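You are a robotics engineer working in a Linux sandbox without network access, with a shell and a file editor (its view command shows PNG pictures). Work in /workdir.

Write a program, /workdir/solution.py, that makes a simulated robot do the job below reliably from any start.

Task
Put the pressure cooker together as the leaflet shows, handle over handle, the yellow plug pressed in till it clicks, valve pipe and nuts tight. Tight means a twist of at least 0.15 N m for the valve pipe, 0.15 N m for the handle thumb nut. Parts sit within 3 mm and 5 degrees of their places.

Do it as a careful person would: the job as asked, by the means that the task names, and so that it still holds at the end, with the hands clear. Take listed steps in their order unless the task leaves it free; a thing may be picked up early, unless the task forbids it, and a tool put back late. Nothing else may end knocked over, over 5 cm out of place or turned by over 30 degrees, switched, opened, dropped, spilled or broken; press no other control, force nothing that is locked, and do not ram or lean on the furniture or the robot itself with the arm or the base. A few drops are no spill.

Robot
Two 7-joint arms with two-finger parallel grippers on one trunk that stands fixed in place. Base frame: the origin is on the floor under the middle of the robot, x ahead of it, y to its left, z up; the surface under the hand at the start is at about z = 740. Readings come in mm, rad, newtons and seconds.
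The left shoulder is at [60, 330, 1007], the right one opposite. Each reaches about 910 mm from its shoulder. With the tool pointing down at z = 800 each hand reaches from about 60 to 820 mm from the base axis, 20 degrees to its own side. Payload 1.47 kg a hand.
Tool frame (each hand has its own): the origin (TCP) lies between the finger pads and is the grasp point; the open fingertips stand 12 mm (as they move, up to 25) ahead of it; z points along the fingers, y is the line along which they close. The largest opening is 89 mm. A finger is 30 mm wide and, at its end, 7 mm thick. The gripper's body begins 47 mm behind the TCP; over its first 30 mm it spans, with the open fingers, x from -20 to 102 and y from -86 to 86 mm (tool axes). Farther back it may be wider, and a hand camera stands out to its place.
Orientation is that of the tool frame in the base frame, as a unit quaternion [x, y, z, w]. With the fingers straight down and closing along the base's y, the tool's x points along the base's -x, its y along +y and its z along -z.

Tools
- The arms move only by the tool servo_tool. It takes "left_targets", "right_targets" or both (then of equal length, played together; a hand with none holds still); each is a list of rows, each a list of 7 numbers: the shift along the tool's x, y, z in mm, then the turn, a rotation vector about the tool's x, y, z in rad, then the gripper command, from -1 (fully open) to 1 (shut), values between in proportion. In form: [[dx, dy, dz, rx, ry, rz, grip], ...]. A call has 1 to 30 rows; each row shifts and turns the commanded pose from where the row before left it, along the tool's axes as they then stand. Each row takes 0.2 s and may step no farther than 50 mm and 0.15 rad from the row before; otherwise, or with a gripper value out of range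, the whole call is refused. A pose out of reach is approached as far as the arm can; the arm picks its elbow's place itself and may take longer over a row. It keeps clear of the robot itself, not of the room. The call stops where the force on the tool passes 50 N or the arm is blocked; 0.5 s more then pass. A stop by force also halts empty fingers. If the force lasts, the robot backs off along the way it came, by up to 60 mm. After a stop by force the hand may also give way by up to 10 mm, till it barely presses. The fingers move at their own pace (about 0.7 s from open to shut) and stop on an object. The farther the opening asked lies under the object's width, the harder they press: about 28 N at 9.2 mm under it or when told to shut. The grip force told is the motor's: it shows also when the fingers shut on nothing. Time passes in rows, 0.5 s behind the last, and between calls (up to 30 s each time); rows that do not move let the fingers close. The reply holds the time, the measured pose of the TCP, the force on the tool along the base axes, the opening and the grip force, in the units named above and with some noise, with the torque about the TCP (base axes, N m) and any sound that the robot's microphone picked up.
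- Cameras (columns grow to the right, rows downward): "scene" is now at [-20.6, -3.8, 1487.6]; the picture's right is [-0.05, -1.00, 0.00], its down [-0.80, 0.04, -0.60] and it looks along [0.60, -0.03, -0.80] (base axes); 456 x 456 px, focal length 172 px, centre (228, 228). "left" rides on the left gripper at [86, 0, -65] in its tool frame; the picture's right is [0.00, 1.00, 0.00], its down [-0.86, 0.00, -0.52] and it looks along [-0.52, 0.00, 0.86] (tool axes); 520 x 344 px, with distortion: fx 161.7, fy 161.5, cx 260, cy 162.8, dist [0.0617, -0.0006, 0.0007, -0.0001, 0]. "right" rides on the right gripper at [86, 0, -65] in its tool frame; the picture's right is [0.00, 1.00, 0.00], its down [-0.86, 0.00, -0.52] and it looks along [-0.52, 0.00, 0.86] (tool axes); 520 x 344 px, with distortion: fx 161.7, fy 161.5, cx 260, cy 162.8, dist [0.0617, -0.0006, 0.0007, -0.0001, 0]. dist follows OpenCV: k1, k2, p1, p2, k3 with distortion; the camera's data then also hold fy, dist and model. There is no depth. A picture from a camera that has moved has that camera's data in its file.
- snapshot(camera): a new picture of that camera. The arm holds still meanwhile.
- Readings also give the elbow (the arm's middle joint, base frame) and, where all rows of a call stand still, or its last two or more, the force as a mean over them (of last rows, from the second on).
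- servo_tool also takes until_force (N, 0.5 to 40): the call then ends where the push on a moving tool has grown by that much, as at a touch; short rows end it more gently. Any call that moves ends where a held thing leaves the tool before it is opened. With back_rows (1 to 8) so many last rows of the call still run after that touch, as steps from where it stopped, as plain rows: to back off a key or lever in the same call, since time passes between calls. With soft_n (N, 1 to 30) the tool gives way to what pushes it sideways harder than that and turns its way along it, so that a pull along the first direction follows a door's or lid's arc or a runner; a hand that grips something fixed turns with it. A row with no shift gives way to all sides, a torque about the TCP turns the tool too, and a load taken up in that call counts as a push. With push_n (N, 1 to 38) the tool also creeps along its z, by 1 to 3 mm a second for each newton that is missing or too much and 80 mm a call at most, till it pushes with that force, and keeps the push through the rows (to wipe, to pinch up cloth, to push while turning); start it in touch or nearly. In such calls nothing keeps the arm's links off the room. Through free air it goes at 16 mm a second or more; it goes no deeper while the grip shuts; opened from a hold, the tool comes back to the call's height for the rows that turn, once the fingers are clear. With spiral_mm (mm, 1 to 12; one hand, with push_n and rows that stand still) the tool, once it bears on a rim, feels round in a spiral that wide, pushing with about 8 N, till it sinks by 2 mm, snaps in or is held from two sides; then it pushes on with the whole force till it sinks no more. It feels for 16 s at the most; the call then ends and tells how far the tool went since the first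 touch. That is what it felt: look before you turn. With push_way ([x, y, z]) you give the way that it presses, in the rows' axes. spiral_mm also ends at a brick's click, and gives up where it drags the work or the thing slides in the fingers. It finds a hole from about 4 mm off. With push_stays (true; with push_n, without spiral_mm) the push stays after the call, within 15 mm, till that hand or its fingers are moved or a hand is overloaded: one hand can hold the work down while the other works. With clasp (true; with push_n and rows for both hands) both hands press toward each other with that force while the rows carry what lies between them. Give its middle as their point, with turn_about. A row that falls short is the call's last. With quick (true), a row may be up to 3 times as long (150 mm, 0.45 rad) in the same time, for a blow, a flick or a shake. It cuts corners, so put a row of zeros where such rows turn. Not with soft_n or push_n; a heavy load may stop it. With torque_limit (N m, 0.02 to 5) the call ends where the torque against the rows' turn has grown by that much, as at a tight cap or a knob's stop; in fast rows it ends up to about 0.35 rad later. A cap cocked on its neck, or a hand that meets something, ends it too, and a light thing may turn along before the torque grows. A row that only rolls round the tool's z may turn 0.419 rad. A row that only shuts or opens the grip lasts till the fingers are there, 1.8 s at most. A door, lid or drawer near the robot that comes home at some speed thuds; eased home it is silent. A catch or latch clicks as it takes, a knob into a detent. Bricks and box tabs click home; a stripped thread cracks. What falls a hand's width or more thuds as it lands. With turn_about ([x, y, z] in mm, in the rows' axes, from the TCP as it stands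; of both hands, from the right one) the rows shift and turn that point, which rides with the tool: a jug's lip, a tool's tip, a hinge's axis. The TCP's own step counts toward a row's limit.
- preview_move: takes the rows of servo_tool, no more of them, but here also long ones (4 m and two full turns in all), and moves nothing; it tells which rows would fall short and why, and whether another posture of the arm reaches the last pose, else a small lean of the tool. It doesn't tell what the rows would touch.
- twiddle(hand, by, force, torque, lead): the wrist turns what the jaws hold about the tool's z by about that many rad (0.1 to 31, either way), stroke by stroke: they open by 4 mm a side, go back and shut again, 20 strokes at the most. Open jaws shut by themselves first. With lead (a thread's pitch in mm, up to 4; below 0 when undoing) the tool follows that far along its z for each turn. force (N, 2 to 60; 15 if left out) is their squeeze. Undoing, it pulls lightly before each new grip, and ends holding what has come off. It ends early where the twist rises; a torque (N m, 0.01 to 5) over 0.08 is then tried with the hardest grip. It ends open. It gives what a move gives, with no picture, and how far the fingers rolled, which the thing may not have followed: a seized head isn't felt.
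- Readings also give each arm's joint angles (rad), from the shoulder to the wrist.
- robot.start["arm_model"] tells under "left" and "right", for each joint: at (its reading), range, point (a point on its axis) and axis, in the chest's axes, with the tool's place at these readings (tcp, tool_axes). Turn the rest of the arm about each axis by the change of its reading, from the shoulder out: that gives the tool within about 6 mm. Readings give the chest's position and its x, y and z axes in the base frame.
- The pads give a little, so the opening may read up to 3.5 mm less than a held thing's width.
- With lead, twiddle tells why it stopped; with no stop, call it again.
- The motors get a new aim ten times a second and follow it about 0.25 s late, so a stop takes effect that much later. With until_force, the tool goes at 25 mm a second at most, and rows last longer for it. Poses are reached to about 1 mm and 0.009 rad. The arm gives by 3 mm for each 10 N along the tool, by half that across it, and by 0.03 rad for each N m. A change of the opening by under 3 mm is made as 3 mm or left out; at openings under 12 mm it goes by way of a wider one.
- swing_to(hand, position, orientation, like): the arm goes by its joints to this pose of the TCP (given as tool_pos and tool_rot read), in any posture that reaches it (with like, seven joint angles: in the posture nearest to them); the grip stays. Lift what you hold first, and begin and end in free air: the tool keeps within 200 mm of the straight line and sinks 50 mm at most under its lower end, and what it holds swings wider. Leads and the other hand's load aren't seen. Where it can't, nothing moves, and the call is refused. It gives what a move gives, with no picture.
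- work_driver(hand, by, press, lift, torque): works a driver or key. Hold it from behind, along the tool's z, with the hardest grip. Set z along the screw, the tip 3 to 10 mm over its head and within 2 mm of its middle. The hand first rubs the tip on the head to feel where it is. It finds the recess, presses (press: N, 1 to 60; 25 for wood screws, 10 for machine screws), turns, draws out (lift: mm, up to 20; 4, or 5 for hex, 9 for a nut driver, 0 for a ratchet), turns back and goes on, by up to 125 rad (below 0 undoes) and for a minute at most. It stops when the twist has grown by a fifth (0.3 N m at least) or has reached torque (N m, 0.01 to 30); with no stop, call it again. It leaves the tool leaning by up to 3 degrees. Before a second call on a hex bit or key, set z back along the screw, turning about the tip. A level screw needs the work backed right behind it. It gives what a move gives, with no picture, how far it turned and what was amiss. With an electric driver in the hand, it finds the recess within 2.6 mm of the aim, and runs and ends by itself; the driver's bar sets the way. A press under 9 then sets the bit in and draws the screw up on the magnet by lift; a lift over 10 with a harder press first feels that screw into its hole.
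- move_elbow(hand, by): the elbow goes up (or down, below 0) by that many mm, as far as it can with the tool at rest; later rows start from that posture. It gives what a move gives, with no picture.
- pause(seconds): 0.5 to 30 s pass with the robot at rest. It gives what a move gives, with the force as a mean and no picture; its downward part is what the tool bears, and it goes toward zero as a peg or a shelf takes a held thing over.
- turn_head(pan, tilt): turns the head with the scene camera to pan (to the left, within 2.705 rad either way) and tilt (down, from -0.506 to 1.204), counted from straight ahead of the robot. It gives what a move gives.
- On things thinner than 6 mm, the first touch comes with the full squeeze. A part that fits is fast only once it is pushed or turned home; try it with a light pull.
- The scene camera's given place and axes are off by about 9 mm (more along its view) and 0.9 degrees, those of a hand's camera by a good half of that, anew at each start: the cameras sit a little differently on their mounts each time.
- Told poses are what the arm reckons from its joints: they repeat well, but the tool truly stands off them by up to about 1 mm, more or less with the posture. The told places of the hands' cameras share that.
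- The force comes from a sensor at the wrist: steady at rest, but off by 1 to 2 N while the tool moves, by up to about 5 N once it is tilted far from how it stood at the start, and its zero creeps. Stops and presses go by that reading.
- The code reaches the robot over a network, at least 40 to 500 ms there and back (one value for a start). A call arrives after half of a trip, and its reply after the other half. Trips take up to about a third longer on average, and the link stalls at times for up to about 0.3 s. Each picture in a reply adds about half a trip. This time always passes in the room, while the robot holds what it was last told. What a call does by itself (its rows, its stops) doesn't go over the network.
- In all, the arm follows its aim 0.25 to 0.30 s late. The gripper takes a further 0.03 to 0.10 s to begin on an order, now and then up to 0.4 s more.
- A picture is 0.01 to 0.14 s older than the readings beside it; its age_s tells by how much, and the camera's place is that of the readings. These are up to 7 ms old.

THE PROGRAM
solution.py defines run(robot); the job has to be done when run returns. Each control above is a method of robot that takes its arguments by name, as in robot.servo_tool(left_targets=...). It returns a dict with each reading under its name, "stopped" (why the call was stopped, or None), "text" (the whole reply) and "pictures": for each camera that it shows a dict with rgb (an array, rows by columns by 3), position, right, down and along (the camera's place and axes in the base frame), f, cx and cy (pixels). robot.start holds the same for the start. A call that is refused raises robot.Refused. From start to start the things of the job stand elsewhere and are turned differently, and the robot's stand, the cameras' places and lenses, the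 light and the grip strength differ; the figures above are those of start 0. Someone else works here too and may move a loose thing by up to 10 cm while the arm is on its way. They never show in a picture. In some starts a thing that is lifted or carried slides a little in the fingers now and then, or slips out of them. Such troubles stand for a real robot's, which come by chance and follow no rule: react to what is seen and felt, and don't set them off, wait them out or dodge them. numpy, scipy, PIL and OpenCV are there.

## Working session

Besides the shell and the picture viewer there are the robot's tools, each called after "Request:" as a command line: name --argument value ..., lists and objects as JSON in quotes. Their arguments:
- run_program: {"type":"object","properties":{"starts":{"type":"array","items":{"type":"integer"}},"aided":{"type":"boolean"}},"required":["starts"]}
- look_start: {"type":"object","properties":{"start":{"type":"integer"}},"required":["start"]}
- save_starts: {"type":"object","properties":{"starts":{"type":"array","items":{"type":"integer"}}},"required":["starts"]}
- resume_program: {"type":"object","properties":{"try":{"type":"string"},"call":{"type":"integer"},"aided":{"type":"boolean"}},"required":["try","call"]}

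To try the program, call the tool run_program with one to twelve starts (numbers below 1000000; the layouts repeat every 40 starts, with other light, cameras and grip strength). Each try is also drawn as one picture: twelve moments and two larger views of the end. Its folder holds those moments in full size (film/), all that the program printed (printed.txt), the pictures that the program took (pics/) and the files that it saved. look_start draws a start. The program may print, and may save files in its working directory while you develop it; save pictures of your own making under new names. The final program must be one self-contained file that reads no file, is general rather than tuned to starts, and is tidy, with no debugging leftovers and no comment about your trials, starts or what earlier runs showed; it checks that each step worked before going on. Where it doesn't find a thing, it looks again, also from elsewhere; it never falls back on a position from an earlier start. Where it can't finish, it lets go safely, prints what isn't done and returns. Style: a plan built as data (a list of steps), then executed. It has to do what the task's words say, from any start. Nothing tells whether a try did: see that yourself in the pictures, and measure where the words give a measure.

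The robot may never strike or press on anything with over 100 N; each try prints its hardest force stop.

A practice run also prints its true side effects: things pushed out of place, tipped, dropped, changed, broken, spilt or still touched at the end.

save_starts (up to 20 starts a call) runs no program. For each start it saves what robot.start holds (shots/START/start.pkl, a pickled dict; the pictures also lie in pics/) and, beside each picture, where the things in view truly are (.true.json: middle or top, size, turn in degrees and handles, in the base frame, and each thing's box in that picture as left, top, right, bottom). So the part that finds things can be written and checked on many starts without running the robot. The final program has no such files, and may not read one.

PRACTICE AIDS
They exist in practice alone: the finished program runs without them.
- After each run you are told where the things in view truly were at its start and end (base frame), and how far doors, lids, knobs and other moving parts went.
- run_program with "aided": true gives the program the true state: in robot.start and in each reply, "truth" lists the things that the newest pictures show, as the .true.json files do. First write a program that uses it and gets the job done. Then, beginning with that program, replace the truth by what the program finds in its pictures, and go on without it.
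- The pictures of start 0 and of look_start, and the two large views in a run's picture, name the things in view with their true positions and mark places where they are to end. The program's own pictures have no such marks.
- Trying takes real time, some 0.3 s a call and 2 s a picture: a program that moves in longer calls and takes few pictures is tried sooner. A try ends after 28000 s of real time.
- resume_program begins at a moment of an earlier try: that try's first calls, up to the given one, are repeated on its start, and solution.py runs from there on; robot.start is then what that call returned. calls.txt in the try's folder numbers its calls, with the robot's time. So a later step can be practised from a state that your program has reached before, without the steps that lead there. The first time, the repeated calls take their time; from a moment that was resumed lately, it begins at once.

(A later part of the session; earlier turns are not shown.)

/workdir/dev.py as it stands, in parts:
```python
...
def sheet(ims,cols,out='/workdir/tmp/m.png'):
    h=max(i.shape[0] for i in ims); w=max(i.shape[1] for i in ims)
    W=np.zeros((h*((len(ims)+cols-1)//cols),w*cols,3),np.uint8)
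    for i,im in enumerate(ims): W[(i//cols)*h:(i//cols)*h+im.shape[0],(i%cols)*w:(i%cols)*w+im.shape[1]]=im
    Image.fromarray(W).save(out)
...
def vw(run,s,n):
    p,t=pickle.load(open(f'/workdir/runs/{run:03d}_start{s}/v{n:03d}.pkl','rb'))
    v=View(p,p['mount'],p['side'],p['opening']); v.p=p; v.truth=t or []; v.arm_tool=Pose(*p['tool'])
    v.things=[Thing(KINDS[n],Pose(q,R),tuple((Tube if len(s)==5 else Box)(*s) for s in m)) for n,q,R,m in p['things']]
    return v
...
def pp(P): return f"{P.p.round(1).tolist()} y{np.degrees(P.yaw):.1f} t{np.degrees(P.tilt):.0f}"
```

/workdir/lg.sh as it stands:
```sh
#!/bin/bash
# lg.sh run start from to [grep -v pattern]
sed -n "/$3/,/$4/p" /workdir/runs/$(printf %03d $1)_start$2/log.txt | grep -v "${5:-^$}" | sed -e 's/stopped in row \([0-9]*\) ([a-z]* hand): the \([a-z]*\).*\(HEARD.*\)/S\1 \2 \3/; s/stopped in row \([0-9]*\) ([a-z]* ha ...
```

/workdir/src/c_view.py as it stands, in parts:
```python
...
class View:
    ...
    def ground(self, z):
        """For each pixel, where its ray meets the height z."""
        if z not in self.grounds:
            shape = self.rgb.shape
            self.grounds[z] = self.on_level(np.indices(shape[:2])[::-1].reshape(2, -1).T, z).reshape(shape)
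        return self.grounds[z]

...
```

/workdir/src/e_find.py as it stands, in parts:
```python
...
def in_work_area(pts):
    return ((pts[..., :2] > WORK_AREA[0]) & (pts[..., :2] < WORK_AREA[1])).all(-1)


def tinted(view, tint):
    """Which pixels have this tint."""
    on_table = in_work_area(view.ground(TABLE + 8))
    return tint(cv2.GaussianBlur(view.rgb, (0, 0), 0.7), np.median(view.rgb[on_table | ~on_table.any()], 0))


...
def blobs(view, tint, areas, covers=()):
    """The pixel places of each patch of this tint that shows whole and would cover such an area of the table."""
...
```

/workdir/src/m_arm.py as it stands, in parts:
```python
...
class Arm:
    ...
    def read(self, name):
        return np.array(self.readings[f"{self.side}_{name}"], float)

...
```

Request:
run_program --starts '[3,5,7,13,22,30]' --aided true

```text
start 3: the program ran to its end; ended at 859 s after 531 calls; force stops 0; side effects: cooker grip on the floor; picture: runs/028_start3/film.png
truly, at the start (base frame, mm): small pressure cooker pot middle [678.0, -44.0, 805.0], turned -160.0 degrees; lid gasket middle [665.0, -335.0, 756.0], turned -90.0 degrees; small pressure cooker lid middle [658.0, 340.0, 767.0], turned 166.0 degrees; valve washer middle [690.0, -300.0, 753.0], turned -90.0 degrees; valve weight middle [625.0, -335.0, 757.0], turned -90.0 degrees; lid handle middle [511.0, 377.0, 753.0], turned -104.0 degrees; safety plug middle [515.0, -335.0, 754.0], turned -90.0 degrees; valve pipe middle [685.0, -370.0, 759.0], turned -90.0 degrees; handle thumb nut middle [484.0, -273.0, 752.0], turned -23.0 degrees; handle thumb nut middle [525.0, -405.0, 752.0], turned -32.0 degrees; beige tray middle [615.0, -335.0, 746.0], turned -90.0 degrees
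truly, at the end (base frame, mm): small pressure cooker pot middle [454.0, -1.0, 805.0], turned -180.0 degrees; small pressure cooker lid middle [502.0, 10.0, 877.0], turned 154.0 degrees; valve washer middle [523.0, 0.0, 890.0], turned -51.0 degrees; valve weight middle [523.0, 0.0, 919.0], turned -152.0 degrees; lid handle middle [-59.0, 363.0, 9.0], turned 88.0 degrees; safety plug middle [567.0, -23.0, 884.0], turned -116.0 degrees; valve pipe middle [522.0, -1.0, 907.0], turned -63.0 degrees; handle thumb nut middle [484.0, -273.0, 752.0], turned -23.0 degrees; handle thumb nut middle [525.0, -405.0, 752.0], turned -32.0 degrees; beige tray middle [615.0, -335.0, 746.0], turned -90.0 degrees; brown tray middle [632.0, 347.0, 746.0], turned -104.0 degrees; yellow t-shirt middle [711.0, -601.0, 762.0], its own corners (two of the hem, then the upper outer ends) [[661.0, -624.0, 743.0], [716.0, -595.0, 742.0], [744.0, -662.0, 741.0], [668.0, -486.0, 741.0]], the middle of its top edge [757.0, -565.0, 742.0], 22% lying open
stand the pot within reach: the pot is no longer where it was seen
stand the pot within reach: the pot is no longer where it was seen
put the lid handle on: the handle did not go on its seat
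put the lid handle on: the handle was not found
put the lid handle on: the handle was not found
put the lid handle on: the handle was not found
Not done: put the lid handle on; screw the inner thumb nut tight; screw the outer thumb nut tight; line the handles up; take the hands away

start 5: the program ran to its end; ended at 205 s after 104 calls; force stops 0; side effects: none; picture: runs/028_start5/film.png
truly, at the start (base frame, mm): small pressure cooker pot middle [617.0, 77.0, 805.0], turned -90.0 degrees; lid gasket middle [660.0, -244.0, 756.0], turned -93.0 degrees; small pressure cooker lid middle [640.0, 394.0, 767.0], turned -175.0 degrees; valve washer middle [687.0, -210.0, 753.0], turned -93.0 degrees; valve weight middle [498.0, -299.0, 757.0], turned 99.0 degrees; lid handle middle [489.0, 380.0, 753.0], turned -85.0 degrees; safety plug middle [490.0, -331.0, 752.0], turned -159.0 degrees; valve pipe middle [678.0, -280.0, 759.0], turned -93.0 degrees; handle thumb nut middle [511.0, -137.0, 752.0], turned 35.0 degrees; handle thumb nut middle [527.0, -245.0, 752.0], turned 14.0 degrees; beige tray middle [610.0, -241.0, 746.0], turned -93.0 degrees; brown tray middle [613.0, 392.0, 746.0], turned -85.0 degrees
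truly, at the end (base frame, mm): small pressure cooker pot middle [451.0, 29.0, 805.0], turned -180.0 degrees; small pressure cooker lid middle [501.0, 36.0, 877.0], turned 158.0 degrees; valve weight middle [498.0, -299.0, 757.0], turned 99.0 degrees; lid handle middle [489.0, 380.0, 753.0], turned -85.0 degrees; safety plug middle [489.0, -330.0, 752.0], turned 110.0 degrees; handle thumb nut middle [511.0, -137.0, 752.0], turned 35.0 degrees; handle thumb nut middle [527.0, -245.0, 752.0], turned 14.0 degrees; brown tray middle [613.0, 392.0, 746.0], turned -85.0 degrees; beige tray middle [610.0, -241.0, 746.0], turned -93.0 degrees; yellow t-shirt middle [712.0, -501.0, 762.0], its own corners (two of the hem, then the upper outer ends) [[661.0, -524.0, 743.0], [716.0, -495.0, 742.0], [744.0, -562.0, 741.0], [668.0, -386.0, 741.0]], the middle of its top edge [757.0, -465.0, 742.0], 22% lying open
press the plug in: the plug is out of reach
press the plug in: the plug is out of reach
press the plug in: the plug is out of reach
press the plug in: the plug is out of reach
Not done: press the plug in; put the washer on; screw the valve pipe tight; put the weight on; put the lid handle on; screw the inner thumb nut tight; screw the outer thumb nut tight; line the handles up; take the hands away

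start 7: the program ran to its end; ended at 863 s after 456 calls; force stops 0; side effects: cooker grip on the floor; picture: runs/028_start7/film.png
truly, at the start (base frame, mm): small pressure cooker pot middle [674.0, -9.0, 805.0], turned -15.0 degrees; lid gasket middle [715.0, -335.0, 756.0], turned -90.0 degrees; small pressure cooker lid middle [694.0, 282.0, 767.0], turned 179.0 degrees; valve washer middle [740.0, -300.0, 753.0], turned -90.0 degrees; valve weight middle [675.0, -335.0, 757.0], turned -90.0 degrees; lid handle middle [542.0, 284.0, 753.0], turned -91.0 degrees; safety plug middle [561.0, -358.0, 752.0], turned -177.0 degrees; valve pipe middle [825.0, -194.0, 751.0], turned -154.0 degrees; handle thumb nut middle [534.0, -183.0, 748.0], turned 26.0 degrees; handle thumb nut middle [560.0, -395.0, 752.0], turned -90.0 degrees; brown tray middle [667.0, 283.0, 746.0], turned -91.0 degrees
truly, at the end (base frame, mm): small pressure cooker pot middle [486.0, 3.0, 805.0], turned 177.0 degrees; small pressure cooker lid middle [569.0, 20.0, 877.0], turned 57.0 degrees; valve washer middle [556.0, 0.0, 890.0], turned 147.0 degrees; valve weight middle [556.0, 1.0, 919.0], turned -90.0 degrees; lid handle middle [579.0, 174.0, 9.0], turned -2.0 degrees; valve pipe middle [556.0, 0.0, 907.0], turned 107.0 degrees; handle thumb nut middle [480.0, 54.0, 877.0], turned -180.0 degrees; beige tray middle [665.0, -336.0, 746.0], turned -90.0 degrees; brown tray middle [667.0, 283.0, 746.0], turned -91.0 degrees
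stand the pot within reach: the pot is no longer where it was seen
screw the valve pipe tight: the valve pipe was not found
screw the inner thumb nut tight: row 1 steps farther than a row can; nothing moved
screw the inner thumb nut tight: row 1 steps farther than a row can; nothing moved
screw the inner thumb nut tight: row 1 steps farther than a row can; nothing moved
screw the inner thumb nut tight: the nut was not found
Not done: screw the inner thumb nut tight; screw the outer thumb nut tight; line the handles up; take the hands away

start 13: the program ran to its end; ended at 496 s after 308 calls; force stops 0; side effects: none; picture: runs/028_start13/film.png
truly, at the start (base frame, mm): small pressure cooker pot middle [637.0, 28.0, 805.0], turned -160.0 degrees; lid gasket middle [665.0, -285.0, 756.0], turned -90.0 degrees; small pressure cooker lid middle [655.0, 331.0, 767.0], turned -177.0 degrees; valve washer middle [690.0, -250.0, 753.0], turned -90.0 degrees; valve weight middle [498.0, -371.0, 757.0], turned -60.0 degrees; lid handle middle [504.0, 323.0, 753.0], turned -87.0 degrees; safety plug middle [522.0, -239.0, 752.0], turned -63.0 degrees; valve pipe middle [685.0, -320.0, 759.0], turned -90.0 degrees; handle thumb nut middle [469.0, -219.0, 752.0], turned -111.0 degrees; handle thumb nut middle [544.0, -327.0, 752.0], turned 18.0 degrees; beige tray middle [615.0, -285.0, 746.0], turned -90.0 degrees
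truly, at the end (base frame, mm): small pressure cooker pot middle [452.0, 0.0, 805.0], turned -179.0 degrees; small pressure cooker lid middle [524.0, -20.0, 877.0], turned -84.0 degrees; valve weight middle [522.0, 3.0, 919.0], turned 30.0 degrees; lid handle middle [504.0, 323.0, 753.0], turned -87.0 degrees; handle thumb nut middle [469.0, -219.0, 752.0], turned -111.0 degrees; handle thumb nut middle [544.0, -327.0, 752.0], turned 18.0 degrees; brown tray middle [628.0, 330.0, 746.0], turned -87.0 degrees; beige tray middle [615.0, -285.0, 746.0], turned -90.0 degrees; yellow t-shirt middle [712.0, -551.0, 762.0], its own corners (two of the hem, then the upper outer ends) [[661.0, -574.0, 743.0], [716.0, -545.0, 742.0], [744.0, -612.0, 741.0], [668.0, -436.0, 741.0]], the middle of its top edge [757.0, -515.0, 742.0], 22% lying open
put the lid handle on: there is no room to take the handle
put the lid handle on: there is no room to take the handle
put the lid handle on: there is no room to take the handle
put the lid handle on: there is no room to take the handle
Not done: put the lid handle on; screw the inner thumb nut tight; screw the outer thumb nut tight; line the handles up; take the hands away

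start 22: the program ran to its end; ended at 369 s after 209 calls; force stops 0; side effects: none; picture: runs/028_start22/film.png
truly, at the start (base frame, mm): small pressure cooker pot middle [648.0, -4.0, 805.0], turned -22.0 degrees; lid gasket middle [665.0, -285.0, 756.0], turned -90.0 degrees; small pressure cooker lid middle [647.0, 323.0, 767.0], turned 176.0 degrees; valve washer middle [690.0, -250.0, 753.0], turned -90.0 degrees; valve weight middle [625.0, -285.0, 757.0], turned -90.0 degrees; lid handle middle [496.0, 333.0, 753.0], turned -94.0 degrees; safety plug middle [513.0, -308.0, 752.0], turned 152.0 degrees; valve pipe middle [685.0, -320.0, 759.0], turned -90.0 degrees; handle thumb nut middle [464.0, -253.0, 752.0], turned -143.0 degrees; handle thumb nut middle [537.0, -242.0, 752.0], turned -82.0 degrees; beige tray middle [615.0, -285.0, 746.0], turned -90.0 degrees
truly, at the end (base frame, mm): small pressure cooker pot middle [450.0, 10.0, 805.0], turned 170.0 degrees; small pressure cooker lid middle [497.0, 2.0, 877.0], turned 172.0 degrees; valve washer middle [690.0, -250.0, 753.0], turned -90.0 degrees; valve weight middle [625.0, -285.0, 757.0], turned -90.0 degrees; lid handle middle [496.0, 333.0, 753.0], turned -94.0 degrees; safety plug middle [570.0, -9.0, 885.0], turned -99.0 degrees; handle thumb nut middle [464.0, -253.0, 752.0], turned -143.0 degrees; handle thumb nut middle [537.0, -242.0, 752.0], turned -82.0 degrees; brown tray middle [620.0, 325.0, 746.0], turned -94.0 degrees; beige tray middle [615.0, -285.0, 746.0], turned -90.0 degrees; yellow t-shirt middle [712.0, -551.0, 762.0], its own corners (two of the hem, then the upper outer ends) [[661.0, -574.0, 743.0], [716.0, -545.0, 742.0], [744.0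, -612.0, 741.0], [668.0, -436.0, 741.0]], the middle of its top edge [757.0, -515.0, 742.0], 22% lying open
press the plug in: row 1 steps farther than a row can; nothing moved
press the plug in: the plug was not found
press the plug in: the plug was not found
press the plug in: the plug was not found
Not done: press the plug in; put the washer on; screw the valve pipe tight; put the weight on; put the lid handle on; screw the inner thumb nut tight; screw the outer thumb nut tight; line the handles up; take the hands away

start 30: the program ran to its end; ended at 206 s after 105 calls; force stops 0; side effects: none; picture: runs/028_start30/film.png
truly, at the start (base frame, mm): small pressure cooker pot middle [635.0, 83.0, 805.0], turned -94.0 degrees; lid gasket middle [665.0, -235.0, 756.0], turned -90.0 degrees; small pressure cooker lid middle [632.0, 429.0, 767.0], turned -4.0 degrees; valve washer middle [690.0, -200.0, 753.0], turned -90.0 degrees; valve weight middle [625.0, -235.0, 757.0], turned -90.0 degrees; lid handle middle [469.0, 421.0, 753.0], turned -91.0 degrees; safety plug middle [523.0, -208.0, 752.0], turned -84.0 degrees; valve pipe middle [685.0, -270.0, 759.0], turned -90.0 degrees; handle thumb nut middle [473.0, -51.0, 748.0], turned 139.0 degrees; handle thumb nut middle [516.0, -244.0, 752.0], turned 101.0 degrees; beige tray middle [615.0, -235.0, 746.0], turned -90.0 degrees; brown tray middle [594.0, 420.0, 746.0], turned -91.0 degrees
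truly, at the end (base frame, mm): small pressure cooker pot middle [452.0, 117.0, 805.0], turned -175.0 degrees; lid gasket middle [522.0, 123.0, 861.0], turned -82.0 degrees; small pressure cooker lid middle [632.0, 429.0, 767.0], turned -4.0 degrees; valve weight middle [625.0, -235.0, 757.0], turned -90.0 degrees; lid handle middle [469.0, 421.0, 753.0], turned -91.0 degrees; safety plug middle [525.0, -208.0, 752.0], turned 6.0 degrees; handle thumb nut middle [473.0, -51.0, 748.0], turned 139.0 degrees; handle thumb nut middle [516.0, -244.0, 752.0], turned 101.0 degrees; brown tray middle [594.0, 420.0, 746.0], turned -91.0 degrees; yellow t-shirt middle [712.0, -501.0, 762.0], its own corners (two of the hem, then the upper outer ends) [[661.0, -524.0, 743.0], [716.0, -495.0, 742.0], [744.0, -562.0, 741.0], [668.0, -386.0, 741.0]], the middle of its top edge [757.0, -465.0, 742.0], 22% lying open; beige tray middle [615.0, -235.0, 746.0], turned -90.0 degrees
lay the gasket on the pot: the gasket does not lie in its place
lay the gasket on the pot: the fingers missed the gasket
lay the gasket on the pot: the fingers missed the gasket
lay the gasket on the pot: the fingers missed the gasket
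Not done: lay the gasket on the pot; gauge the left camera; set the lid on, handle over handle; press the plug in; put the washer on; screw the valve pipe tight; put the weight on; put the lid handle on; screw the inner thumb nut tight; screw the outer thumb nut tight; line the handles up; take the hands away
```

```bash
cd /workdir && grep -h -B7 -A1 "!!!!! .*row 1" runs/028_start22/log.txt runs/028_start7/log.txt | cut -c1-200 | head -22; echo; W=200 ./lg.sh 28 30 "lay the gasket" "!!!!" "> find\|right {} "; echo; ./lg.sh 28 5 "stand the pot" "press the plug" "> find\|right {} \|left {} \|< find"
```

```text
 185.1  . right {} [562.7 -26.9 905.4] F [-0.1  0.4 -0.3] Tz -0.08 w 27.6  
 186.1  > sight right seat plug
 195.3   look #32 right [502.5, -10.2, 955.0] y177.3 t180 w 27.6 | gasket[520,-2,861]y-90t0 lid[497,2,877]y172t0 plug[570,-9,885]y-99t0
 195.3   fit [519.3, -1.7, 853.3] y171.5 t0 share 0.85
 195.3   fit [519.1, -1.7, 853.3] y171.5 t0 share 0.76
 195.3  < sight ([568.5, -9.1, 874.6] y171.5 t0, #32)
 196.8  . right {} [502.3 -10.7 954.6] F [-0.1  0.1 -0.2] Tz 0.0 w 0.0  
 212.6  !!!!! press the plug in Refused('row 1 steps farther than a row can; nothing moved')
 212.6  > recover
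--
 712.3  . right {'push_n': 3} [469.8  41.3 904.1] F [-0.6  0.1  0.2] Tz 0.01 w 22.0  
 713.6  . right {} [469.8  41.  903.7] F [-0.7  0.   0.3] Tz 0.01 w 32.7  HEARD thud, thud
 714.9  > sight right seat nut
 718.2   look #73 right [403.0, 40.7, 964.0] y0.2 t180 w 32.7 | 
 718.2   fit [557.4, 0.0, 853.3] y146.3 t0 share 0.52
 718.2  < sight ([479.2, 52.2, 882.3] y146.3 t0, #73)
 719.9  . right {} [403.1  40.7 964.2] F [-0.8  0.   0.2] Tz 0.0 w 30.0  
 728.8  !!!!! screw the inner thumb nut tight Refused('row 1 steps farther than a row can; nothing moved')
 728.8  > recover
 728.8  ===== screw the inner thumb nut tight
 728.8  > find nut
 740.5  ! find Refused('row 1 steps farther than a row can; nothing moved')

 71.6 ===== lay the gasket on the pot
 73.2 look #12 left [416.8,129.2,997.3] y-90.2 t180 w 88.8 | 
 73.2 fit [519.1,107.0,740.0] y179.9 t0 share 0.44
 73.2 < find pot [519.1,107.0,740.0] y179.9 t0
 80.2 look #13 right [597.6,-235.9,876.6] y-0.1 t180 w 59.7 | 
 80.2 fit_ring [663.6,-234.9,752.0] y0.0 t0 misfit 0.19
 80.2 < find gasket [663.6,-234.9,752.0] y0.0 t0
 80.2 > take right gasket [663.6,-234.9,752.0] y0.0 t0 ([586.0,-190.1,777.3] y60.0 t180,30,8.30)
 84.0 look #14 right [586.1,-189.5,808.8] y59.8 t180 w 29.7 | gasket[665,-235,756]y-90t0 washer[690,-200,753]y-90t0 weight[625,-235,757]y-90t0 plug[523,-208,752]y-84t90 nut[516,-244,752]y101t0
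 84.0 fit_ring [664.4,-235.0,752.0] y0.0 t0 misfit 0.10
 86.0 . right {uf: 5} [ 586.3 -190. 780.2] F [-0.4 -0.1 -0.2] Tz 0.02 w 29.7 
 87.9 . right {uf: 4} [ 585.8 -190.2 777.8] F [ 0. 0.1 -0.2] Tz 0.02 w 29.7 
 89.1 < take [-0.2,89.6,25.0] y60.3 t180
 93.6 look #15 right [441.4,152.1,917.3] y59.9 t180 w 8.9 | pot[451,111,805]y180t0 gasket[519,108,896]y-90t0
 93.6 fit_ring [518.0,107.9,891.8] y-0.4 t1 misfit 0.10
 100.2 . right {uf: 3} [441.7 152.4 888.1] F [0.1 0.2 0.4] Tz 0.01 w 8.9 S8 force
 105.0 look #16 right [451.8,105.1,981.5] y-0.1 t180 w 20.1 | 
 105.0 fit_ring [519.3,110.4,857.0] y0.0 t0 misfit 0.19
 105.0 !!!!! lay the gasket on the pot Trouble(the gasket does not lie in its place)
 105.0 ===== lay the gasket on the pot
 112.8 . left  [418.1 129.2 997.3] F [-0.2 -0.1 0.1] Tz 0.0 w 88.8 
 112.8 look #17 left [418.1,129.2,997.3] y-90.1 t180 w 88.8 | 
 112.8 fit [521.5,106.3,740.0] y179.6 t0 share 0.58
 112.8 < find pot [521.5,106.3,740.0] y179.6 t0
 116.6 look #18 left [452.5,110.1,981.3] y-0.0 t180 w 88.8 | 
 116.6 fit_ring [523.4,113.2,857.0] y0.0 t0 misfit 0.49
 116.6 < find gasket [523.4,113.2,857.0] y0.0 t0
 116.6 > take right gasket [523.4,113.2,857.0] y0.0 t0 ([436.9,136.3,882.3] y75.0 t180,30,8.30)
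 121.1 . left  [ 399.5 450.4 1020.3] F [-0.4 -0.2 0.5] Tz -0.01 w 88.8 
 125.6 look #19 right [435.8,136.6,911.9] y75.0 t180 w 30.0 | pot[451,111,805]y180t0 gasket[521,110,861]y-90t0
 125.6 fit_ring [519.8,110.6,857.0] y0.0 t0 misfit 0.16
 127.6 . right {uf: 5} [435.9 136. 883.4] F [ 0. -0.1 0.1] Tz 0.01 w 30.0 
 129.4 . right {uf: 4} [436.8 136.2 882.4] F [-0.2 0.2 0.2] Tz 0.01 w 30.0 
 135.1 ! take Trouble(the fingers missed the gasket)
 135.1 !!!!! lay the gasket on the pot Trouble(the fingers missed the gasket)
 137.3 ===== lay the gasket on the pot
 144.6 . left  [420.4 129.1 997.7] F [-0.2 0.2 0.3] Tz 0.0 w 88.8 
 144.6 look #20 left [420.4,129.1,997.7] y-90.1 t180 w 88.8 | 
 144.6 fit [523.7,109.0,740.0] y-178.4 t0 share 0.57
 144.6 < find pot [523.7,109.0,740.0] y-178.4 t0
 148.4 look #21 left [455.9,112.4,981.9] y-0.2 t180 w 88.8 | 
 148.4 fit_ring [525.2,117.1,857.0] y0.0 t0 misfit 0.58
 148.4 < find gasket [525.2,117.1,857.0] y0.0 t0
 148.4 > take right gasket [525.2,117.1,857.0] y0.0 t0 ([438.6,140.3,882.3] y75.0 t180,30,8.30)
 152.4 . left  [ 399.5 450.6 1020.6] F [ 0. -0.3 0.5] Tz 0.0 w 88.8 
 156.4 look #22 right [439.4,140.6,912.9] y74.7 t180 w 30.0 | pot[451,112,805]y-178t0 gasket[522,114,861]y-87t0
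 156.4 fit_ring [521.3,114.2,857.0] y0.0 t0 misfit 0.10
 158.4 . right {uf: 5} [439.9 140.8 884.4] F [-0.1 -0.2 0. ] Tz 0.01 w 30.0 
 160.2 . right {uf: 4} [438.8 140.5 882.1] F [-0.3 0.3 0. ] Tz 0.0 w 30.0 
 165.8 ! take Trouble(the fingers missed the gasket)
 165.8 !!!!! lay the gasket on the pot Trouble(the fingers missed the gasket)
 168.1 ===== lay the gasket on the pot
 176.3 . left  [423.7 128.4 998.2] F [-0.1 0. 0.3] Tz 0.0 w 88.8 
 176.3 look #23 left [423.7,128.4,998.2] y-89.8 t180 w 88.8 | 
 176.3 fit [525.0,112.5,740.0] y-176.3 t0 share 0.58
 176.3 < find pot [525.0,112.5,740.0] y-176.3 t0
 180.1 look #24 left [458.4,116.1,981.7] y0.2 t180 w 88.8 | 
 180.1 fit_ring [526.5,120.6,857.0] y0.0 t0 misfit 0.49
 180.1 < find gasket [526.5,120.6,857.0] y0.0 t0
 180.1 > take right gasket [526.5,120.6,857.0] y0.0 t0 ([439.9,143.8,882.3] y75.0 t180,30,8.30)
 185.6 . left  [ 400.7 449.1 1020.4] F [-0.1 0.1 0.1] Tz 0.0 w 88.8 
 189.5 look #25 right [440.3,143.4,913.3] y75.0 t180 w 30.0 | pot[452,113,805]y-176t0 gasket[523,118,861]y-85t0
 189.5 fit_ring [522.6,117.9,857.0] y0.0 t0 misfit 0.11
 191.5 . right {uf: 5} [440.1 143.6 884.3] F [-0.2 -0.3 0.1] Tz 0.0 w 30.0 
 193.4 . right {uf: 4} [440.2 143.8 882.5] F [-0.3 -0.3 0.2] Tz 0.01 w 30.0 
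 199.0 ! take Trouble(the fingers missed the gasket)
 199.0 !!!!! lay the gasket on the pot Trouble(the fingers missed the gasket)

 38.9 ===== stand the pot within reach
 45.6 look #9 left [559.8,147.9,986.4] y-0.2 t180 w 88.9 | 
 45.6 fit [620.4,147.2,740.0] y-91.8 t0 share 0.59
 45.6 > take right pot [620.4,147.2,740.0] y-91.8 t0 ([614.5,-37.7,868.0] y88.2 t180,60,27.50)
 56.3 look #10 right [613.7,-38.1,899.4] y88.4 t180 w 60.1 | 
 56.3 fit [617.9,147.2,740.0] y-90.6 t0 share 0.44
 59.0 . right {uf: 5} [613.9 -38.4 870.5] F [ 0.3 -0.1 0.2] Tz 0.0 w 60.1 
 62.1 . right {uf: 4} [614. -37. 867.4] F [ 0.3 -0.1 -0.3] Tz 0.0 w 60.1 
 63.5 < take [184.6,0.0,128.3] y-180.0 t180
 76.3 look #11 right [422.4,8.6,997.6] y89.7 t180 w 59.7 | 
 76.3 fit [520.5,30.1,740.0] y178.8 t0 share 0.66
 76.3 ===== lay the gasket on the pot
 78.4 look #12 right [421.2,11.0,997.7] y90.2 t180 w 59.7 | 
 78.4 fit [520.8,29.7,740.0] y178.8 t0 share 0.66
 82.8 look #13 right [594.4,-245.9,876.2] y0.1 t180 w 59.7 | 
 82.8 fit_ring [660.1,-244.0,752.0] y0.0 t0 misfit 0.12
 82.8 > take right gasket [660.1,-244.0,752.0] y0.0 t0 ([749.7,-244.0,777.3] y90.0 t180,30,8.30)
 88.3 look #14 right [750.0,-243.9,809.7] y89.8 t180 w 29.6 | gasket[660,-244,756]y-93t0 washer[687,-210,753]y-93t0 pipe[678,-280,759]y-93t0
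 88.3 fit_ring [660.5,-243.9,752.0] y0.0 t0 misfit 0.16
 90.9 . right {uf: 5} [ 750. -243.9 780. ] F [ 0. -0.1 0. ] Tz 0.0 w 29.6 
 93.2 . right {uf: 4} [ 749.8 -244.1 776.8] F [ 0.1 -0.2 -0.1] Tz 0.0 w 29.6 
 94.4 < take [-0.1,-89.6,25.0] y89.8 t180
 99.7 look #15 right [609.8,28.0,917.8] y90.0 t180 w 9.0 | gasket[520,28,897]y-92t0
 99.7 fit_ring [520.4,27.5,893.1] y0.2 t1 misfit 0.07
 104.3 . right {uf: 3} [609.7 29.5 888.1] F [ 0.4 -0.4 0.1] Tz -0.01 w 9.0 S8 force
 110.4 look #16 right [454.1,28.8,982.2] y-0.1 t180 w 19.5 | 
 110.4 fit_ring [520.4,29.6,857.0] y0.0 t0 misfit 0.12
 110.4 ===== gauge the left camera
 110.4 > gauge left [520.8 29.7 857. ]
 119.0 look #17 left [479.2,29.6,942.4] y-70.0 t180 w 88.9 | gasket[520,30,861]y-93t0
 125.1 look #18 left [479.6,30.1,942.1] y70.0 t180 w 88.9 | gasket[520,30,861]y-93t0
 128.7 look #19 left [399.6,99.7,952.0] y-0.1 t180 w 88.9 | 
 132.0 look #20 left [399.8,-39.9,953.1] y0.0 t180 w 88.9 | 
 135.1 look #21 left [420.5,29.2,1032.4] y0.0 t180 w 88.9 | 
 135.1 < gauge [520.6 30.3 857. ]
 135.1 ===== set the lid on,handle over handle
 139.2 look #22 left [419.6,53.6,997.0] y-90.1 t180 w 88.9 | 
 139.2 fit [520.2,30.8,740.0] y-179.8 t0 share 0.71
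 143.8 look #23 left [596.0,394.8,867.8] y-0.1 t180 w 88.9 | lid[640,394,767]y-175t0
 143.8 fit [662.7,397.3,744.0] y-174.5 t0 share 0.84
 143.8 > take left lid [662.7,397.3,744.0] y-174.5 t0 ([662.7,397.3,791.6] y-0.0 t180,50,27.90)
 147.9 look #24 left [662.3,396.9,823.9] y-0.2 t180 w 49.9 | lid[640,394,767]y-175t0
 147.9 fit [663.6,397.8,744.0] y-174.5 t0 share 0.77
 150.4 . left {uf: 5} [662.1 397.5 794.9] F [0.1 0.6 0.1] Tz 0.0 w 49.9 
 152.8 . left {uf: 4} [663.3 397.2 791.4] F [0.3 0.3 0.2] Tz 0.0 w 49.9 
 154.4 < take [-0.6,0.0,47.7] y174.4 t180
 160.3 look #25 left [519.7,32.4,941.9] y-5.7 t180 w 27.7 | gasket[520,30,861]y-93t0 lid[496,32,918]y180t0
 171.8 . left {uf: 6} [520.8 30.6 900.5] F [ 0.5 0.8 -2.3] Tz -0.01 w 27.7 S20 force
 176.0 look #26 left [453.2,29.5,977.9] y0.0 t180 w 50.3 | lid[501,36,877]y158t0
 176.0 fit [522.3,28.2,853.3] y174.1 t0 share 0.65
 176.0 ===== press the plug in
```

```bash
cd /workdir && for s in 13 7; do ./lg.sh 28 $s "set the lid on" "put the weight" "> find\|> sight\|right {} \|left {} \|< find\|small\|fit \|coverage\|uf: [45]\|until_force': [45]}\|take " | sed -e 's/gasket\[[^ ]* //; s/right //; s/F \[[^]]*\]//' | cut -c1-150 | tail -n +2; echo; done
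```

```text
 126.4 look #22 left [419.5,22.9,997.2] y-90.1 t180 w 59.8 | 
 130.5 look #23 left [619.8,334.8,868.2] y0.1 t180 w 59.8 | lid[655,331,767]y-177t0
 133.6 look #24 left [678.5,332.0,823.4] y-0.1 t180 w 49.7 | lid[655,331,767]y-177t0
 145.4 look #25 left [520.0,0.6,939.8] y-1.6 t180 w 27.7 | lid[498,-1,912]y-175t3
 151.7 . left {uf: 6} [520.7 0.8 903.4]  Tz 0.0 w 27.7 S18 force
 155.3 look #26 left [453.2,-0.4,977.9] y0.1 t180 w 50.4 | lid[498,-1,877]y-175t0
 155.3 ===== press the plug in
 162.3 look #27 [614.9,-320.6,822.4] y-0.1 t180 w 20.2 | pipe[685,-320,759]y-90t0 nut[544,-327,752]y18t0
 164.9 look #28 [451.1,-238.9,822.1] y-0.1 t180 w 20.2 | plug[521,-239,752]y-152t90 nut[469,-219,752]y-111t0
 171.1 look #29 [513.0,-224.1,802.3] y117.1 t172 w 32.0 | plug[521,-239,752]y-152t90 nut[469,-219,752]y-111t0 nut[544,-327,752]y18t0
 175.7 . {uf: 3} [ 512.7 -223.2 770.5]  Tz 0.01 w 32.0 S4 force
 182.9 look #30 [504.3,5.5,951.5] y-0.2 t180 w 15.1 | lid[498,-1,877]y-175t0 plug[489,6,930]y124t82
 182.9 < sight ([572.0,5.9,874.6] y-173.4 t0,#30)
 188.2 look #31 [569.3,-13.2,925.0] y82.8 t98 w 15.5 | lid[498,-1,877]y-175t0 plug[573,6,906]y-112t1
 188.2 > insert [568.6,-12.8,902.9] y82.1 t98 seat plug
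 191.4 . {uf: 7} [569.1 -12.8 909.4]  Tz 0.22 w 15.5 S7 force
 195.3 . {uf: 7} [568.7 -13.4 908.7]  Tz 0.23 w 15.5 S7 force
 200.9 . {uf: 7} [569.5 -12.3 909.5]  Tz 0.17 w 15.5 S7 force
 209.1 . {uf: 7} [568.5 -13. 904. ]  Tz 0.26 w 15.5 S9 force
 216.2 look #32 [504.2,4.6,951.3] y-0.0 t180 w 27.7 | lid[498,-1,877]y-175t0 plug[571,6,885]y-112t0
 216.2 < sight ([572.0,6.4,874.6] y-174.7 t0,#32)
 226.3 . {push_n: 36} [573.9 7.2 918.1]  Tz 0.0 w 0.0 HEARD snap
 231.2 ===== put the washer on
 234.1 look #33 [621.7,-252.3,821.9] y0.1 t180 w 40.0 | washer[690,-250,753]y-90t0 pipe[685,-320,759]y-90t0
 237.7 look #34 [690.4,-250.1,807.9] y-0.0 t180 w 36.7 | washer[690,-250,753]y-90t0 pipe[685,-320,759]y-90t0
 247.9 look #35 [455.1,1.3,968.4] y0.0 t180 w 22.0 | lid[500,-1,877]y-174t0 washer[455,2,945]y-90t0
 247.9 < sight ([523.5,1.9,888.9] y-173.7 t0,#35)
 250.0 look #36 [523.9,2.1,938.0] y0.0 t180 w 22.0 | lid[500,-1,877]y-174t0 washer[524,2,915]y-90t0 plug[573,7,884]y-112t0
 250.0 > insert [523.2,1.9,913.4] y0.0 t180 seat washer
 252.7 . {uf: 3} [523. 1.9 923.3]  Tz 0.0 w 22.0 S5 force
 259.6 . {uf: 3} [524.3 1.6 923.2]  Tz 0.0 w 22.0 S4 force
 266.5 . {uf: 3} [523.2 2.3 923.4]  Tz -0.01 w 22.0 S5 force
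 273.5 . {uf: 3} [523.4 2.4 923.8]  Tz 0.0 w 22.0 S5 force
 281.8 . {uf: 3} [522.5 1.1 914. ]  Tz 0.0 w 22.0 S11 force
 284.0 ===== screw the valve pipe tight
 287.1 look #37 [617.6,-322.2,827.7] y0.0 t180 w 33.8 | pipe[685,-320,759]y-90t0 nut[544,-327,752]y18t0
 290.8 look #38 [685.1,-320.0,805.1] y0.0 t180 w 38.2 | pipe[685,-320,759]y-90t0
 301.9 look #39 [456.8,0.2,970.3] y0.0 t180 w 22.0 | lid[500,-1,877]y-174t0 washer[522,1,890]y-90t0 pipe[456,0,956]y-90t0
 301.9 < sight ([523.2,1.7,891.9] y-173.6 t0,#39)
 303.8 look #40 [523.6,0.8,942.9] y0.0 t180 w 22.0 | lid[500,-1,877]y-174t0 washer[522,1,890]y-90t0 plug[573,7,884]y-112t0 pipe[523,1,929]y-
 303.8 > insert [523.0,1.7,920.5] y0.0 t180 seat valve pipe
 310.4 . {uf: 3} [523.6 1.1 925.6]  Tz 0.0 w 22.0 S6 force
 314.1 look #41 [455.2,0.9,969.2] y-0.1 t180 w 33.8 | lid[500,-1,877]y-174t0 pipe[523,1,912]y-90t0
 314.1 < sight ([523.8,1.2,891.9] y-173.8 t0,#41)
 328.2 . {tl: 0.08} [523.3 1.3 925.3]  Tz 0.0 w 22.0 
 338.8 . {tl: 0.08} [523.9 1.3 925.3]  Tz -0.02 w 21.6 
 349.7 . {tl: 0.08} [523.9 1.2 924.9]  Tz 0.0 w 21.6 
 362.5 . {tl: 0.08} [523. 1.4 924.2]  Tz -0.01 w 21.6 
 374.0 . {tl: 0.08} [524.1 1.2 922.7]  Tz 0.0 w 21.6 
 385.6 . {tl: 0.08} [524. 0.4 922.2]  Tz -0.02 w 21.6 
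 397.1 . {tl: 0.08} [523.4 1. 921.5]  Tz 0.0 w 21.6 
 404.4 . {tl: 0.08} [523.8 1.3 919.9]  Tz 0.01 w 21.6 S3 torque
 405.5 > tighten seat valve pipe 8
 411.3 look #42 [455.5,1.1,969.1] y-0.1 t180 w 31.7 | lid[525,-21,877]y-84t0 washer[523,2,890]y0t0 plug[517,52,884]y-22t0 pipe[523,2,907]y14t0
 411.3 < sight ([522.3,2.7,891.9] y-163.6 t0,#42)
 421.1 . {push_n: 8} [522.1 2.3 919.2]  Tz 0.02 w 21.6 
 422.2 . {push_n: 8} [522.6 2.9 919. ]  Tz 0.2 w 22.0 
 425.3 ===== put the weight on

 167.6 look #24 left [452.3,28.8,996.8] y-89.9 t180 w 49.8 | 
 172.2 look #25 left [650.7,289.6,867.3] y-0.1 t180 w 49.8 | lid[694,282,767]y179t0
 175.7 look #26 left [717.0,282.9,823.4] y-0.2 t180 w 49.8 | lid[694,282,767]y179t0
 188.3 look #27 left [553.4,-1.6,939.6] y-3.4 t180 w 28.1 | lid[531,0,911]y175t2
 195.3 . left {uf: 6} [553.8 -0.9 905.2]  Tz 0.04 w 28.1 S18 force
 199.6 look #28 left [485.7,-2.2,977.9] y-0.1 t180 w 50.5 | lid[531,1,877]y175t0
 199.6 ===== press the plug in
 207.6 look #29 [494.6,-354.9,823.1] y0.0 t180 w 19.8 | plug[561,-360,752]y-87t90 nut[560,-395,752]y-90t0
 211.4 look #30 [579.9,-358.6,803.7] y2.9 t172 w 24.7 | weight[675,-335,757]y-90t0 plug[561,-360,752]y-87t90 nut[560,-395,752]y-90t0
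 216.8 . {uf: 3} [ 580. -358.4 770.8]  Tz 0.01 w 24.7 S4 force
 223.2 look #31 [536.6,-5.2,951.8] y0.1 t180 w 15.2 | lid[531,1,877]y175t0 plug[520,-6,930]y-124t82
 223.2 < sight ([604.4,-4.7,874.6] y175.6 t0,#31)
 228.1 look #32 [597.8,-22.7,924.6] y68.6 t98 w 15.6 | lid[531,1,877]y175t0 plug[605,-5,906]y-99t0
 228.1 > insert [597.9,-22.5,903.3] y69.1 t98 seat plug
 231.9 . {uf: 7} [597.4 -22.5 909.1]  Tz -0.12 w 15.6 S7 force
 236.2 . {uf: 7} [599.1 -22.4 910.6]  Tz -0.12 w 15.6 S6 force
 244.7 . {uf: 7} [598.1 -21.6 910.7]  Tz -0.15 w 15.6 S6 force
 250.2 . {uf: 7} [597.4 -22.2 909.7]  Tz -0.17 w 15.6 S7 force
 259.5 . {uf: 7} [597.3 -22.6 905.7]  Tz -0.17 w 15.6 S9 force
 266.4 look #33 [537.4,-5.0,951.9] y0.2 t180 w 27.7 | lid[531,1,877]y175t0 plug[604,-5,885]y-99t0
 266.4 < sight ([604.3,-4.8,874.6] y175.5 t0,#33)
 277.8 . {push_n: 36} [606.6 -3.5 918.4]  Tz 0.07 w 0.0 HEARD snap
 282.7 ===== put the washer on
 286.0 look #34 [672.5,-297.1,823.2] y0.2 t180 w 39.9 | washer[740,-300,753]y-90t0 weight[675,-335,757]y-90t0
 290.1 look #35 [740.6,-299.3,808.7] y0.2 t180 w 36.9 | washer[740,-300,753]y-90t0 weight[675,-335,757]y-90t0
 306.5 look #36 [486.5,-2.2,969.2] y0.2 t180 w 22.0 | lid[533,1,877]y176t0 washer[487,-3,946]y-90t1
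 306.5 < sight ([557.0,0.3,888.9] y176.2 t0,#36)
 308.8 look #37 [556.5,-0.1,938.1] y-0.3 t180 w 22.0 | lid[533,1,877]y176t0 washer[557,0,916]y-90t0 plug[607,-4,884]y-99t0
 308.8 > insert [556.5,0.2,913.1] y-0.3 t180 seat washer
 316.7 . {uf: 3} [556.7 0.6 922.7]  Tz 0.01 w 22.0 S5 force
 325.2 . {uf: 3} [556.6 0.4 922.7]  Tz 0.0 w 22.0 S5 force
 329.2 . {uf: 3} [557. 1. 923.1]  Tz 0.01 w 22.0 S5 force
 336.6 . {uf: 3} [556.5 0.7 922.8]  Tz 0.0 w 22.0 S5 force
 343.0 . {uf: 3} [555.9 0.1 914.2]  Tz 0.01 w 22.0 S11 force
 345.5 ===== screw the valve pipe tight
 348.6 look #38 [725.8,-192.9,794.6] y0.1 t155 w 33.8 | pipe[825,-194,751]y-154t90
 348.6 > survey [0. 0. 0.]
 352.4 look #39 left [560.5,330.3,1028.4] y-0.1 t160 w 50.5 | 
 355.6 look #40 [560.3,-321.1,1028.5] y0.2 t160 w 33.8 | 
 362.6 look #41 [580.8,-1.6,1058.4] y0.2 t160 w 33.8 | 
 368.6 look #42 [726.6,-195.9,793.9] y-0.2 t155 w 33.8 | pipe[825,-194,751]y-154t90
 368.6 > survey [-90. 70. -20.]
 371.1 look #43 left [470.8,399.4,1007.5] y0.0 t160 w 50.5 | 
 375.3 look #44 [471.4,-250.1,1008.4] y0.1 t160 w 33.8 | 
 380.7 look #45 [491.0,69.9,1038.6] y0.1 t160 w 33.8 | 
 380.7 > survey [ 70. -70. -20.]
 389.1 look #46 left [630.3,260.5,1008.0] y0.1 t160 w 50.5 | 
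 392.1 look #47 [631.2,-390.5,1008.4] y0.3 t160 w 33.8 | 
 398.9 look #48 [651.5,-70.1,1038.6] y-0.1 t160 w 33.8 | 
 403.1 look #49 [740.8,-149.4,787.4] y-30.1 t155 w 33.8 | pipe[825,-194,751]y-154t90
 403.1 ! find Trouble(the valve pipe was not found)
 403.1 !!!!! screw the valve pipe tight Trouble(the valve pipe was not found)
 403.1 > recover
 405.4 ===== screw the valve pipe tight
 405.4 > survey [0. 0. 0.]
 407.7 look #50 left [561.1,329.1,1028.2] y0.1 t160 w 50.5 | 
 410.9 look #51 [559.7,-320.9,1026.8] y-0.3 t160 w 33.8 | 
 417.2 look #52 [580.4,-1.1,1057.8] y0.1 t160 w 33.8 | 
 422.2 look #53 [751.1,-197.7,822.0] y-0.1 t180 w 33.8 | pipe[825,-194,751]y-154t90
 422.2 > shift valve pipe [811.7,-200.0,750.9] y26.8 t90
 427.0 look #54 [815.4,-198.5,808.7] y26.8 t156 w 30.8 | pipe[825,-194,751]y-154t90
 436.5 . {uf: 3} [ 815.7 -197.6 775. ]  Tz 0.02 w 30.8 
 445.1 . {uf: 3} [ 679.9 -281.4 779.1]  Tz 0.03 w 22.0 S11 force
 449.5 look #55 [621.8,-281.6,824.4] y-0.1 t180 w 31.9 | weight[675,-336,757]y-90t0 pipe[690,-284,755]y-94t90
 453.4 look #56 [697.6,-283.8,801.9] y-2.4 t172 w 38.0 | weight[675,-336,757]y-90t0 pipe[690,-284,755]y-94t90
 459.1 . {uf: 3} [ 698.1 -284. 770.3]  Tz 0.01 w 38.0 S4 force
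 466.2 look #57 [490.4,-2.1,970.3] y-0.2 t180 w 21.7 | lid[533,1,877]y176t0 washer[556,0,891]y-90t0 pipe[485,-2,952]y-112t85
 466.2 < sight ([556.7,0.6,891.9] y176.5 t0,#57)
 471.4 look #58 [543.3,-8.4,936.8] y30.2 t98 w 21.7 | lid[533,1,877]y176t0 washer[556,0,891]y-90t0 plug[607,-3,884]y-99t0 pipe[558,0,928]y-
 471.4 > insert [542.6,-7.5,914.5] y30.5 t98 seat valve pipe
 479.5 . {uf: 3} [542.4 -7.8 920.4]  Tz 0.0 w 21.7 S6 force
 485.6 look #59 [488.9,-0.1,969.4] y0.3 t180 w 33.4 | lid[534,2,877]y176t0 washer[557,0,891]y-94t0 pipe[557,0,912]y-138t0
 485.6 < sight ([557.0,0.7,891.9] y176.4 t0,#59)
 501.6 . {tl: 0.08} [556.6 0.5 925.8]  Tz 0.03 w 21.7 
 515.1 . {tl: 0.08} [556.5 0.9 925.3]  Tz 0.01 w 21.7 
 527.7 . {tl: 0.08} [557.1 0.6 924.3]  Tz 0.0 w 21.7 
 540.4 . {tl: 0.08} [556.9 0.6 924. ]  Tz 0.01 w 21.7 
 553.0 . {tl: 0.08} [557. 1. 922.2]  Tz -0.01 w 21.7 
 565.5 . {tl: 0.08} [557. 0.5 921.4]  Tz 0.02 w 21.7 
 574.6 . {tl: 0.08} [556.3 0.4 921.6]  Tz 0.01 w 21.7 S12 torque
 575.9 > tighten seat valve pipe 8
 579.5 look #60 [490.3,-0.6,969.3] y-0.1 t180 w 31.5 | washer[557,0,890]y148t0 plug[530,-42,884]y143t0 pipe[557,0,907]y118t0
 579.5 < sight ([557.1,0.5,891.9] y168.7 t0,#60)
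 592.0 . {push_n: 8} [557. 1.2 918.8]  Tz 0.01 w 21.7 
 593.3 . {push_n: 8} [557.7 1.1 918.2]  Tz 0.23 w 21.7 
 597.0 ===== put the weight on
```

```bash
cd /workdir && cat > tmp/t2.py <<'E'
exec(open('/workdir/dev.py').read())
ims=[]
for s,n in ((5,25),(5,26),(7,38),(5,28),(3,0)):
    if n==0: continue
    v=vw(28,s,n); ims.append(np.ascontiguousarray(v.rgb.astype(np.uint8)[::-1,::-1])); print(s,n,v.p['where'],pp(v.arm_tool))
sheet(ims,2)
v=vw(28,7,38); g=v.ground(748); print(np.median(v.rgb[in_work_area(g)],0)); print([len(b) for b in blobs(v,yellow,(10,15000))], tinted(v,yellow).sum())
E
python3 tmp/t2.py; ./lg.sh 28 5 "press the plug" "!!!!" "> find\|right {} " | head -14; grep -A3 "look #10 " runs/028_start3/log.txt | cut -c1-150; grep -A3 "look #10 " runs/028_start7/log.txt | cut -c1-150
```

```text
5 25 ['_run_module_as_main', '_run_code', '<module>', 'set_lid'] [519.7, 32.4, 941.9] y-5.7 t180
5 26 ['<module>', 'set_lid', 'inspect', 'look_over'] [453.2, 29.5, 977.9] y0.0 t180
7 38 ['fetch', 'find', 'inspect', 'look_over'] [725.8, -192.9, 794.6] y0.1 t155
5 28 ['fetch', 'find', 'inspect', 'look_over'] [433.9, -329.1, 823.4] y0.0 t180
[194. 175. 143.]
[50, 35, 189] 253
 176.0 ===== press the plug in
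 183.4 look #27 right [618.5,-278.4,823.0] y-0.0 t180 w 19.5 | washer[687,-210,753]y-93t0 pipe[678,-280,759]y-93t0
 183.4 small valve pipe[678.1,-280.0,758.6]t0 washer[687.0,-210.6,753.5]t0
 183.4 fit [678.4,-280.0,744.0] y0.0 t0 share 0.63
 186.5 look #28 right [433.9,-329.1,823.4] y0.0 t180 w 19.5 | weight[498,-299,757]y99t0 plug[489,-330,752]y110t90
 186.5 small plug[489.3,-329.7,751.9]t90 weight[498.1,-299.8,756.2]t0
 186.5 fit [480.5,-333.1,751.9] y19.7 t90 share 0.69
 186.5 < find plug [480.5,-333.1,751.9] y19.7 t90
 186.5 > shift right plug [480.5,-333.1,751.9] y19.7 t90
 186.5 ! shift Trouble(the plug is out of reach)
 186.5 !!!!! press the plug in Trouble(the plug is out of reach)
 189.1 ===== press the plug in
 190.7 look #29 right [422.2,-331.3,820.6] y-0.1 t180 w 19.5 | weight[498,-299,757]y99t0 plug[489,-330,752]y110t90
 190.7 small plug[489.4,-329.8,751.9]t90 weight[498.0,-299.8,756.2]t0
  50.6   look #10 left [570.8, -82.6, 898.6] y19.6 t180 w 60.1 | 
  50.6   fit [745.8, -25.1, 740.0] y-159.1 t0 share 0.40
  50.6  ! take Trouble('the pot is no longer where it was seen')
  50.6  !!!!! stand the pot within reach Trouble('the pot is no longer where it was seen')
  51.9   look #10 left [529.1, 52.2, 898.2] y60.9 t180 w 50.2 | 
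  51.9   fit [600.0, 13.5, 740.0] y-7.0 t0 share 0.56
  51.9  ! take Trouble('the pot is no longer where it was seen')
  51.9  !!!!! stand the pot within reach Trouble('the pot is no longer where it was seen')
```

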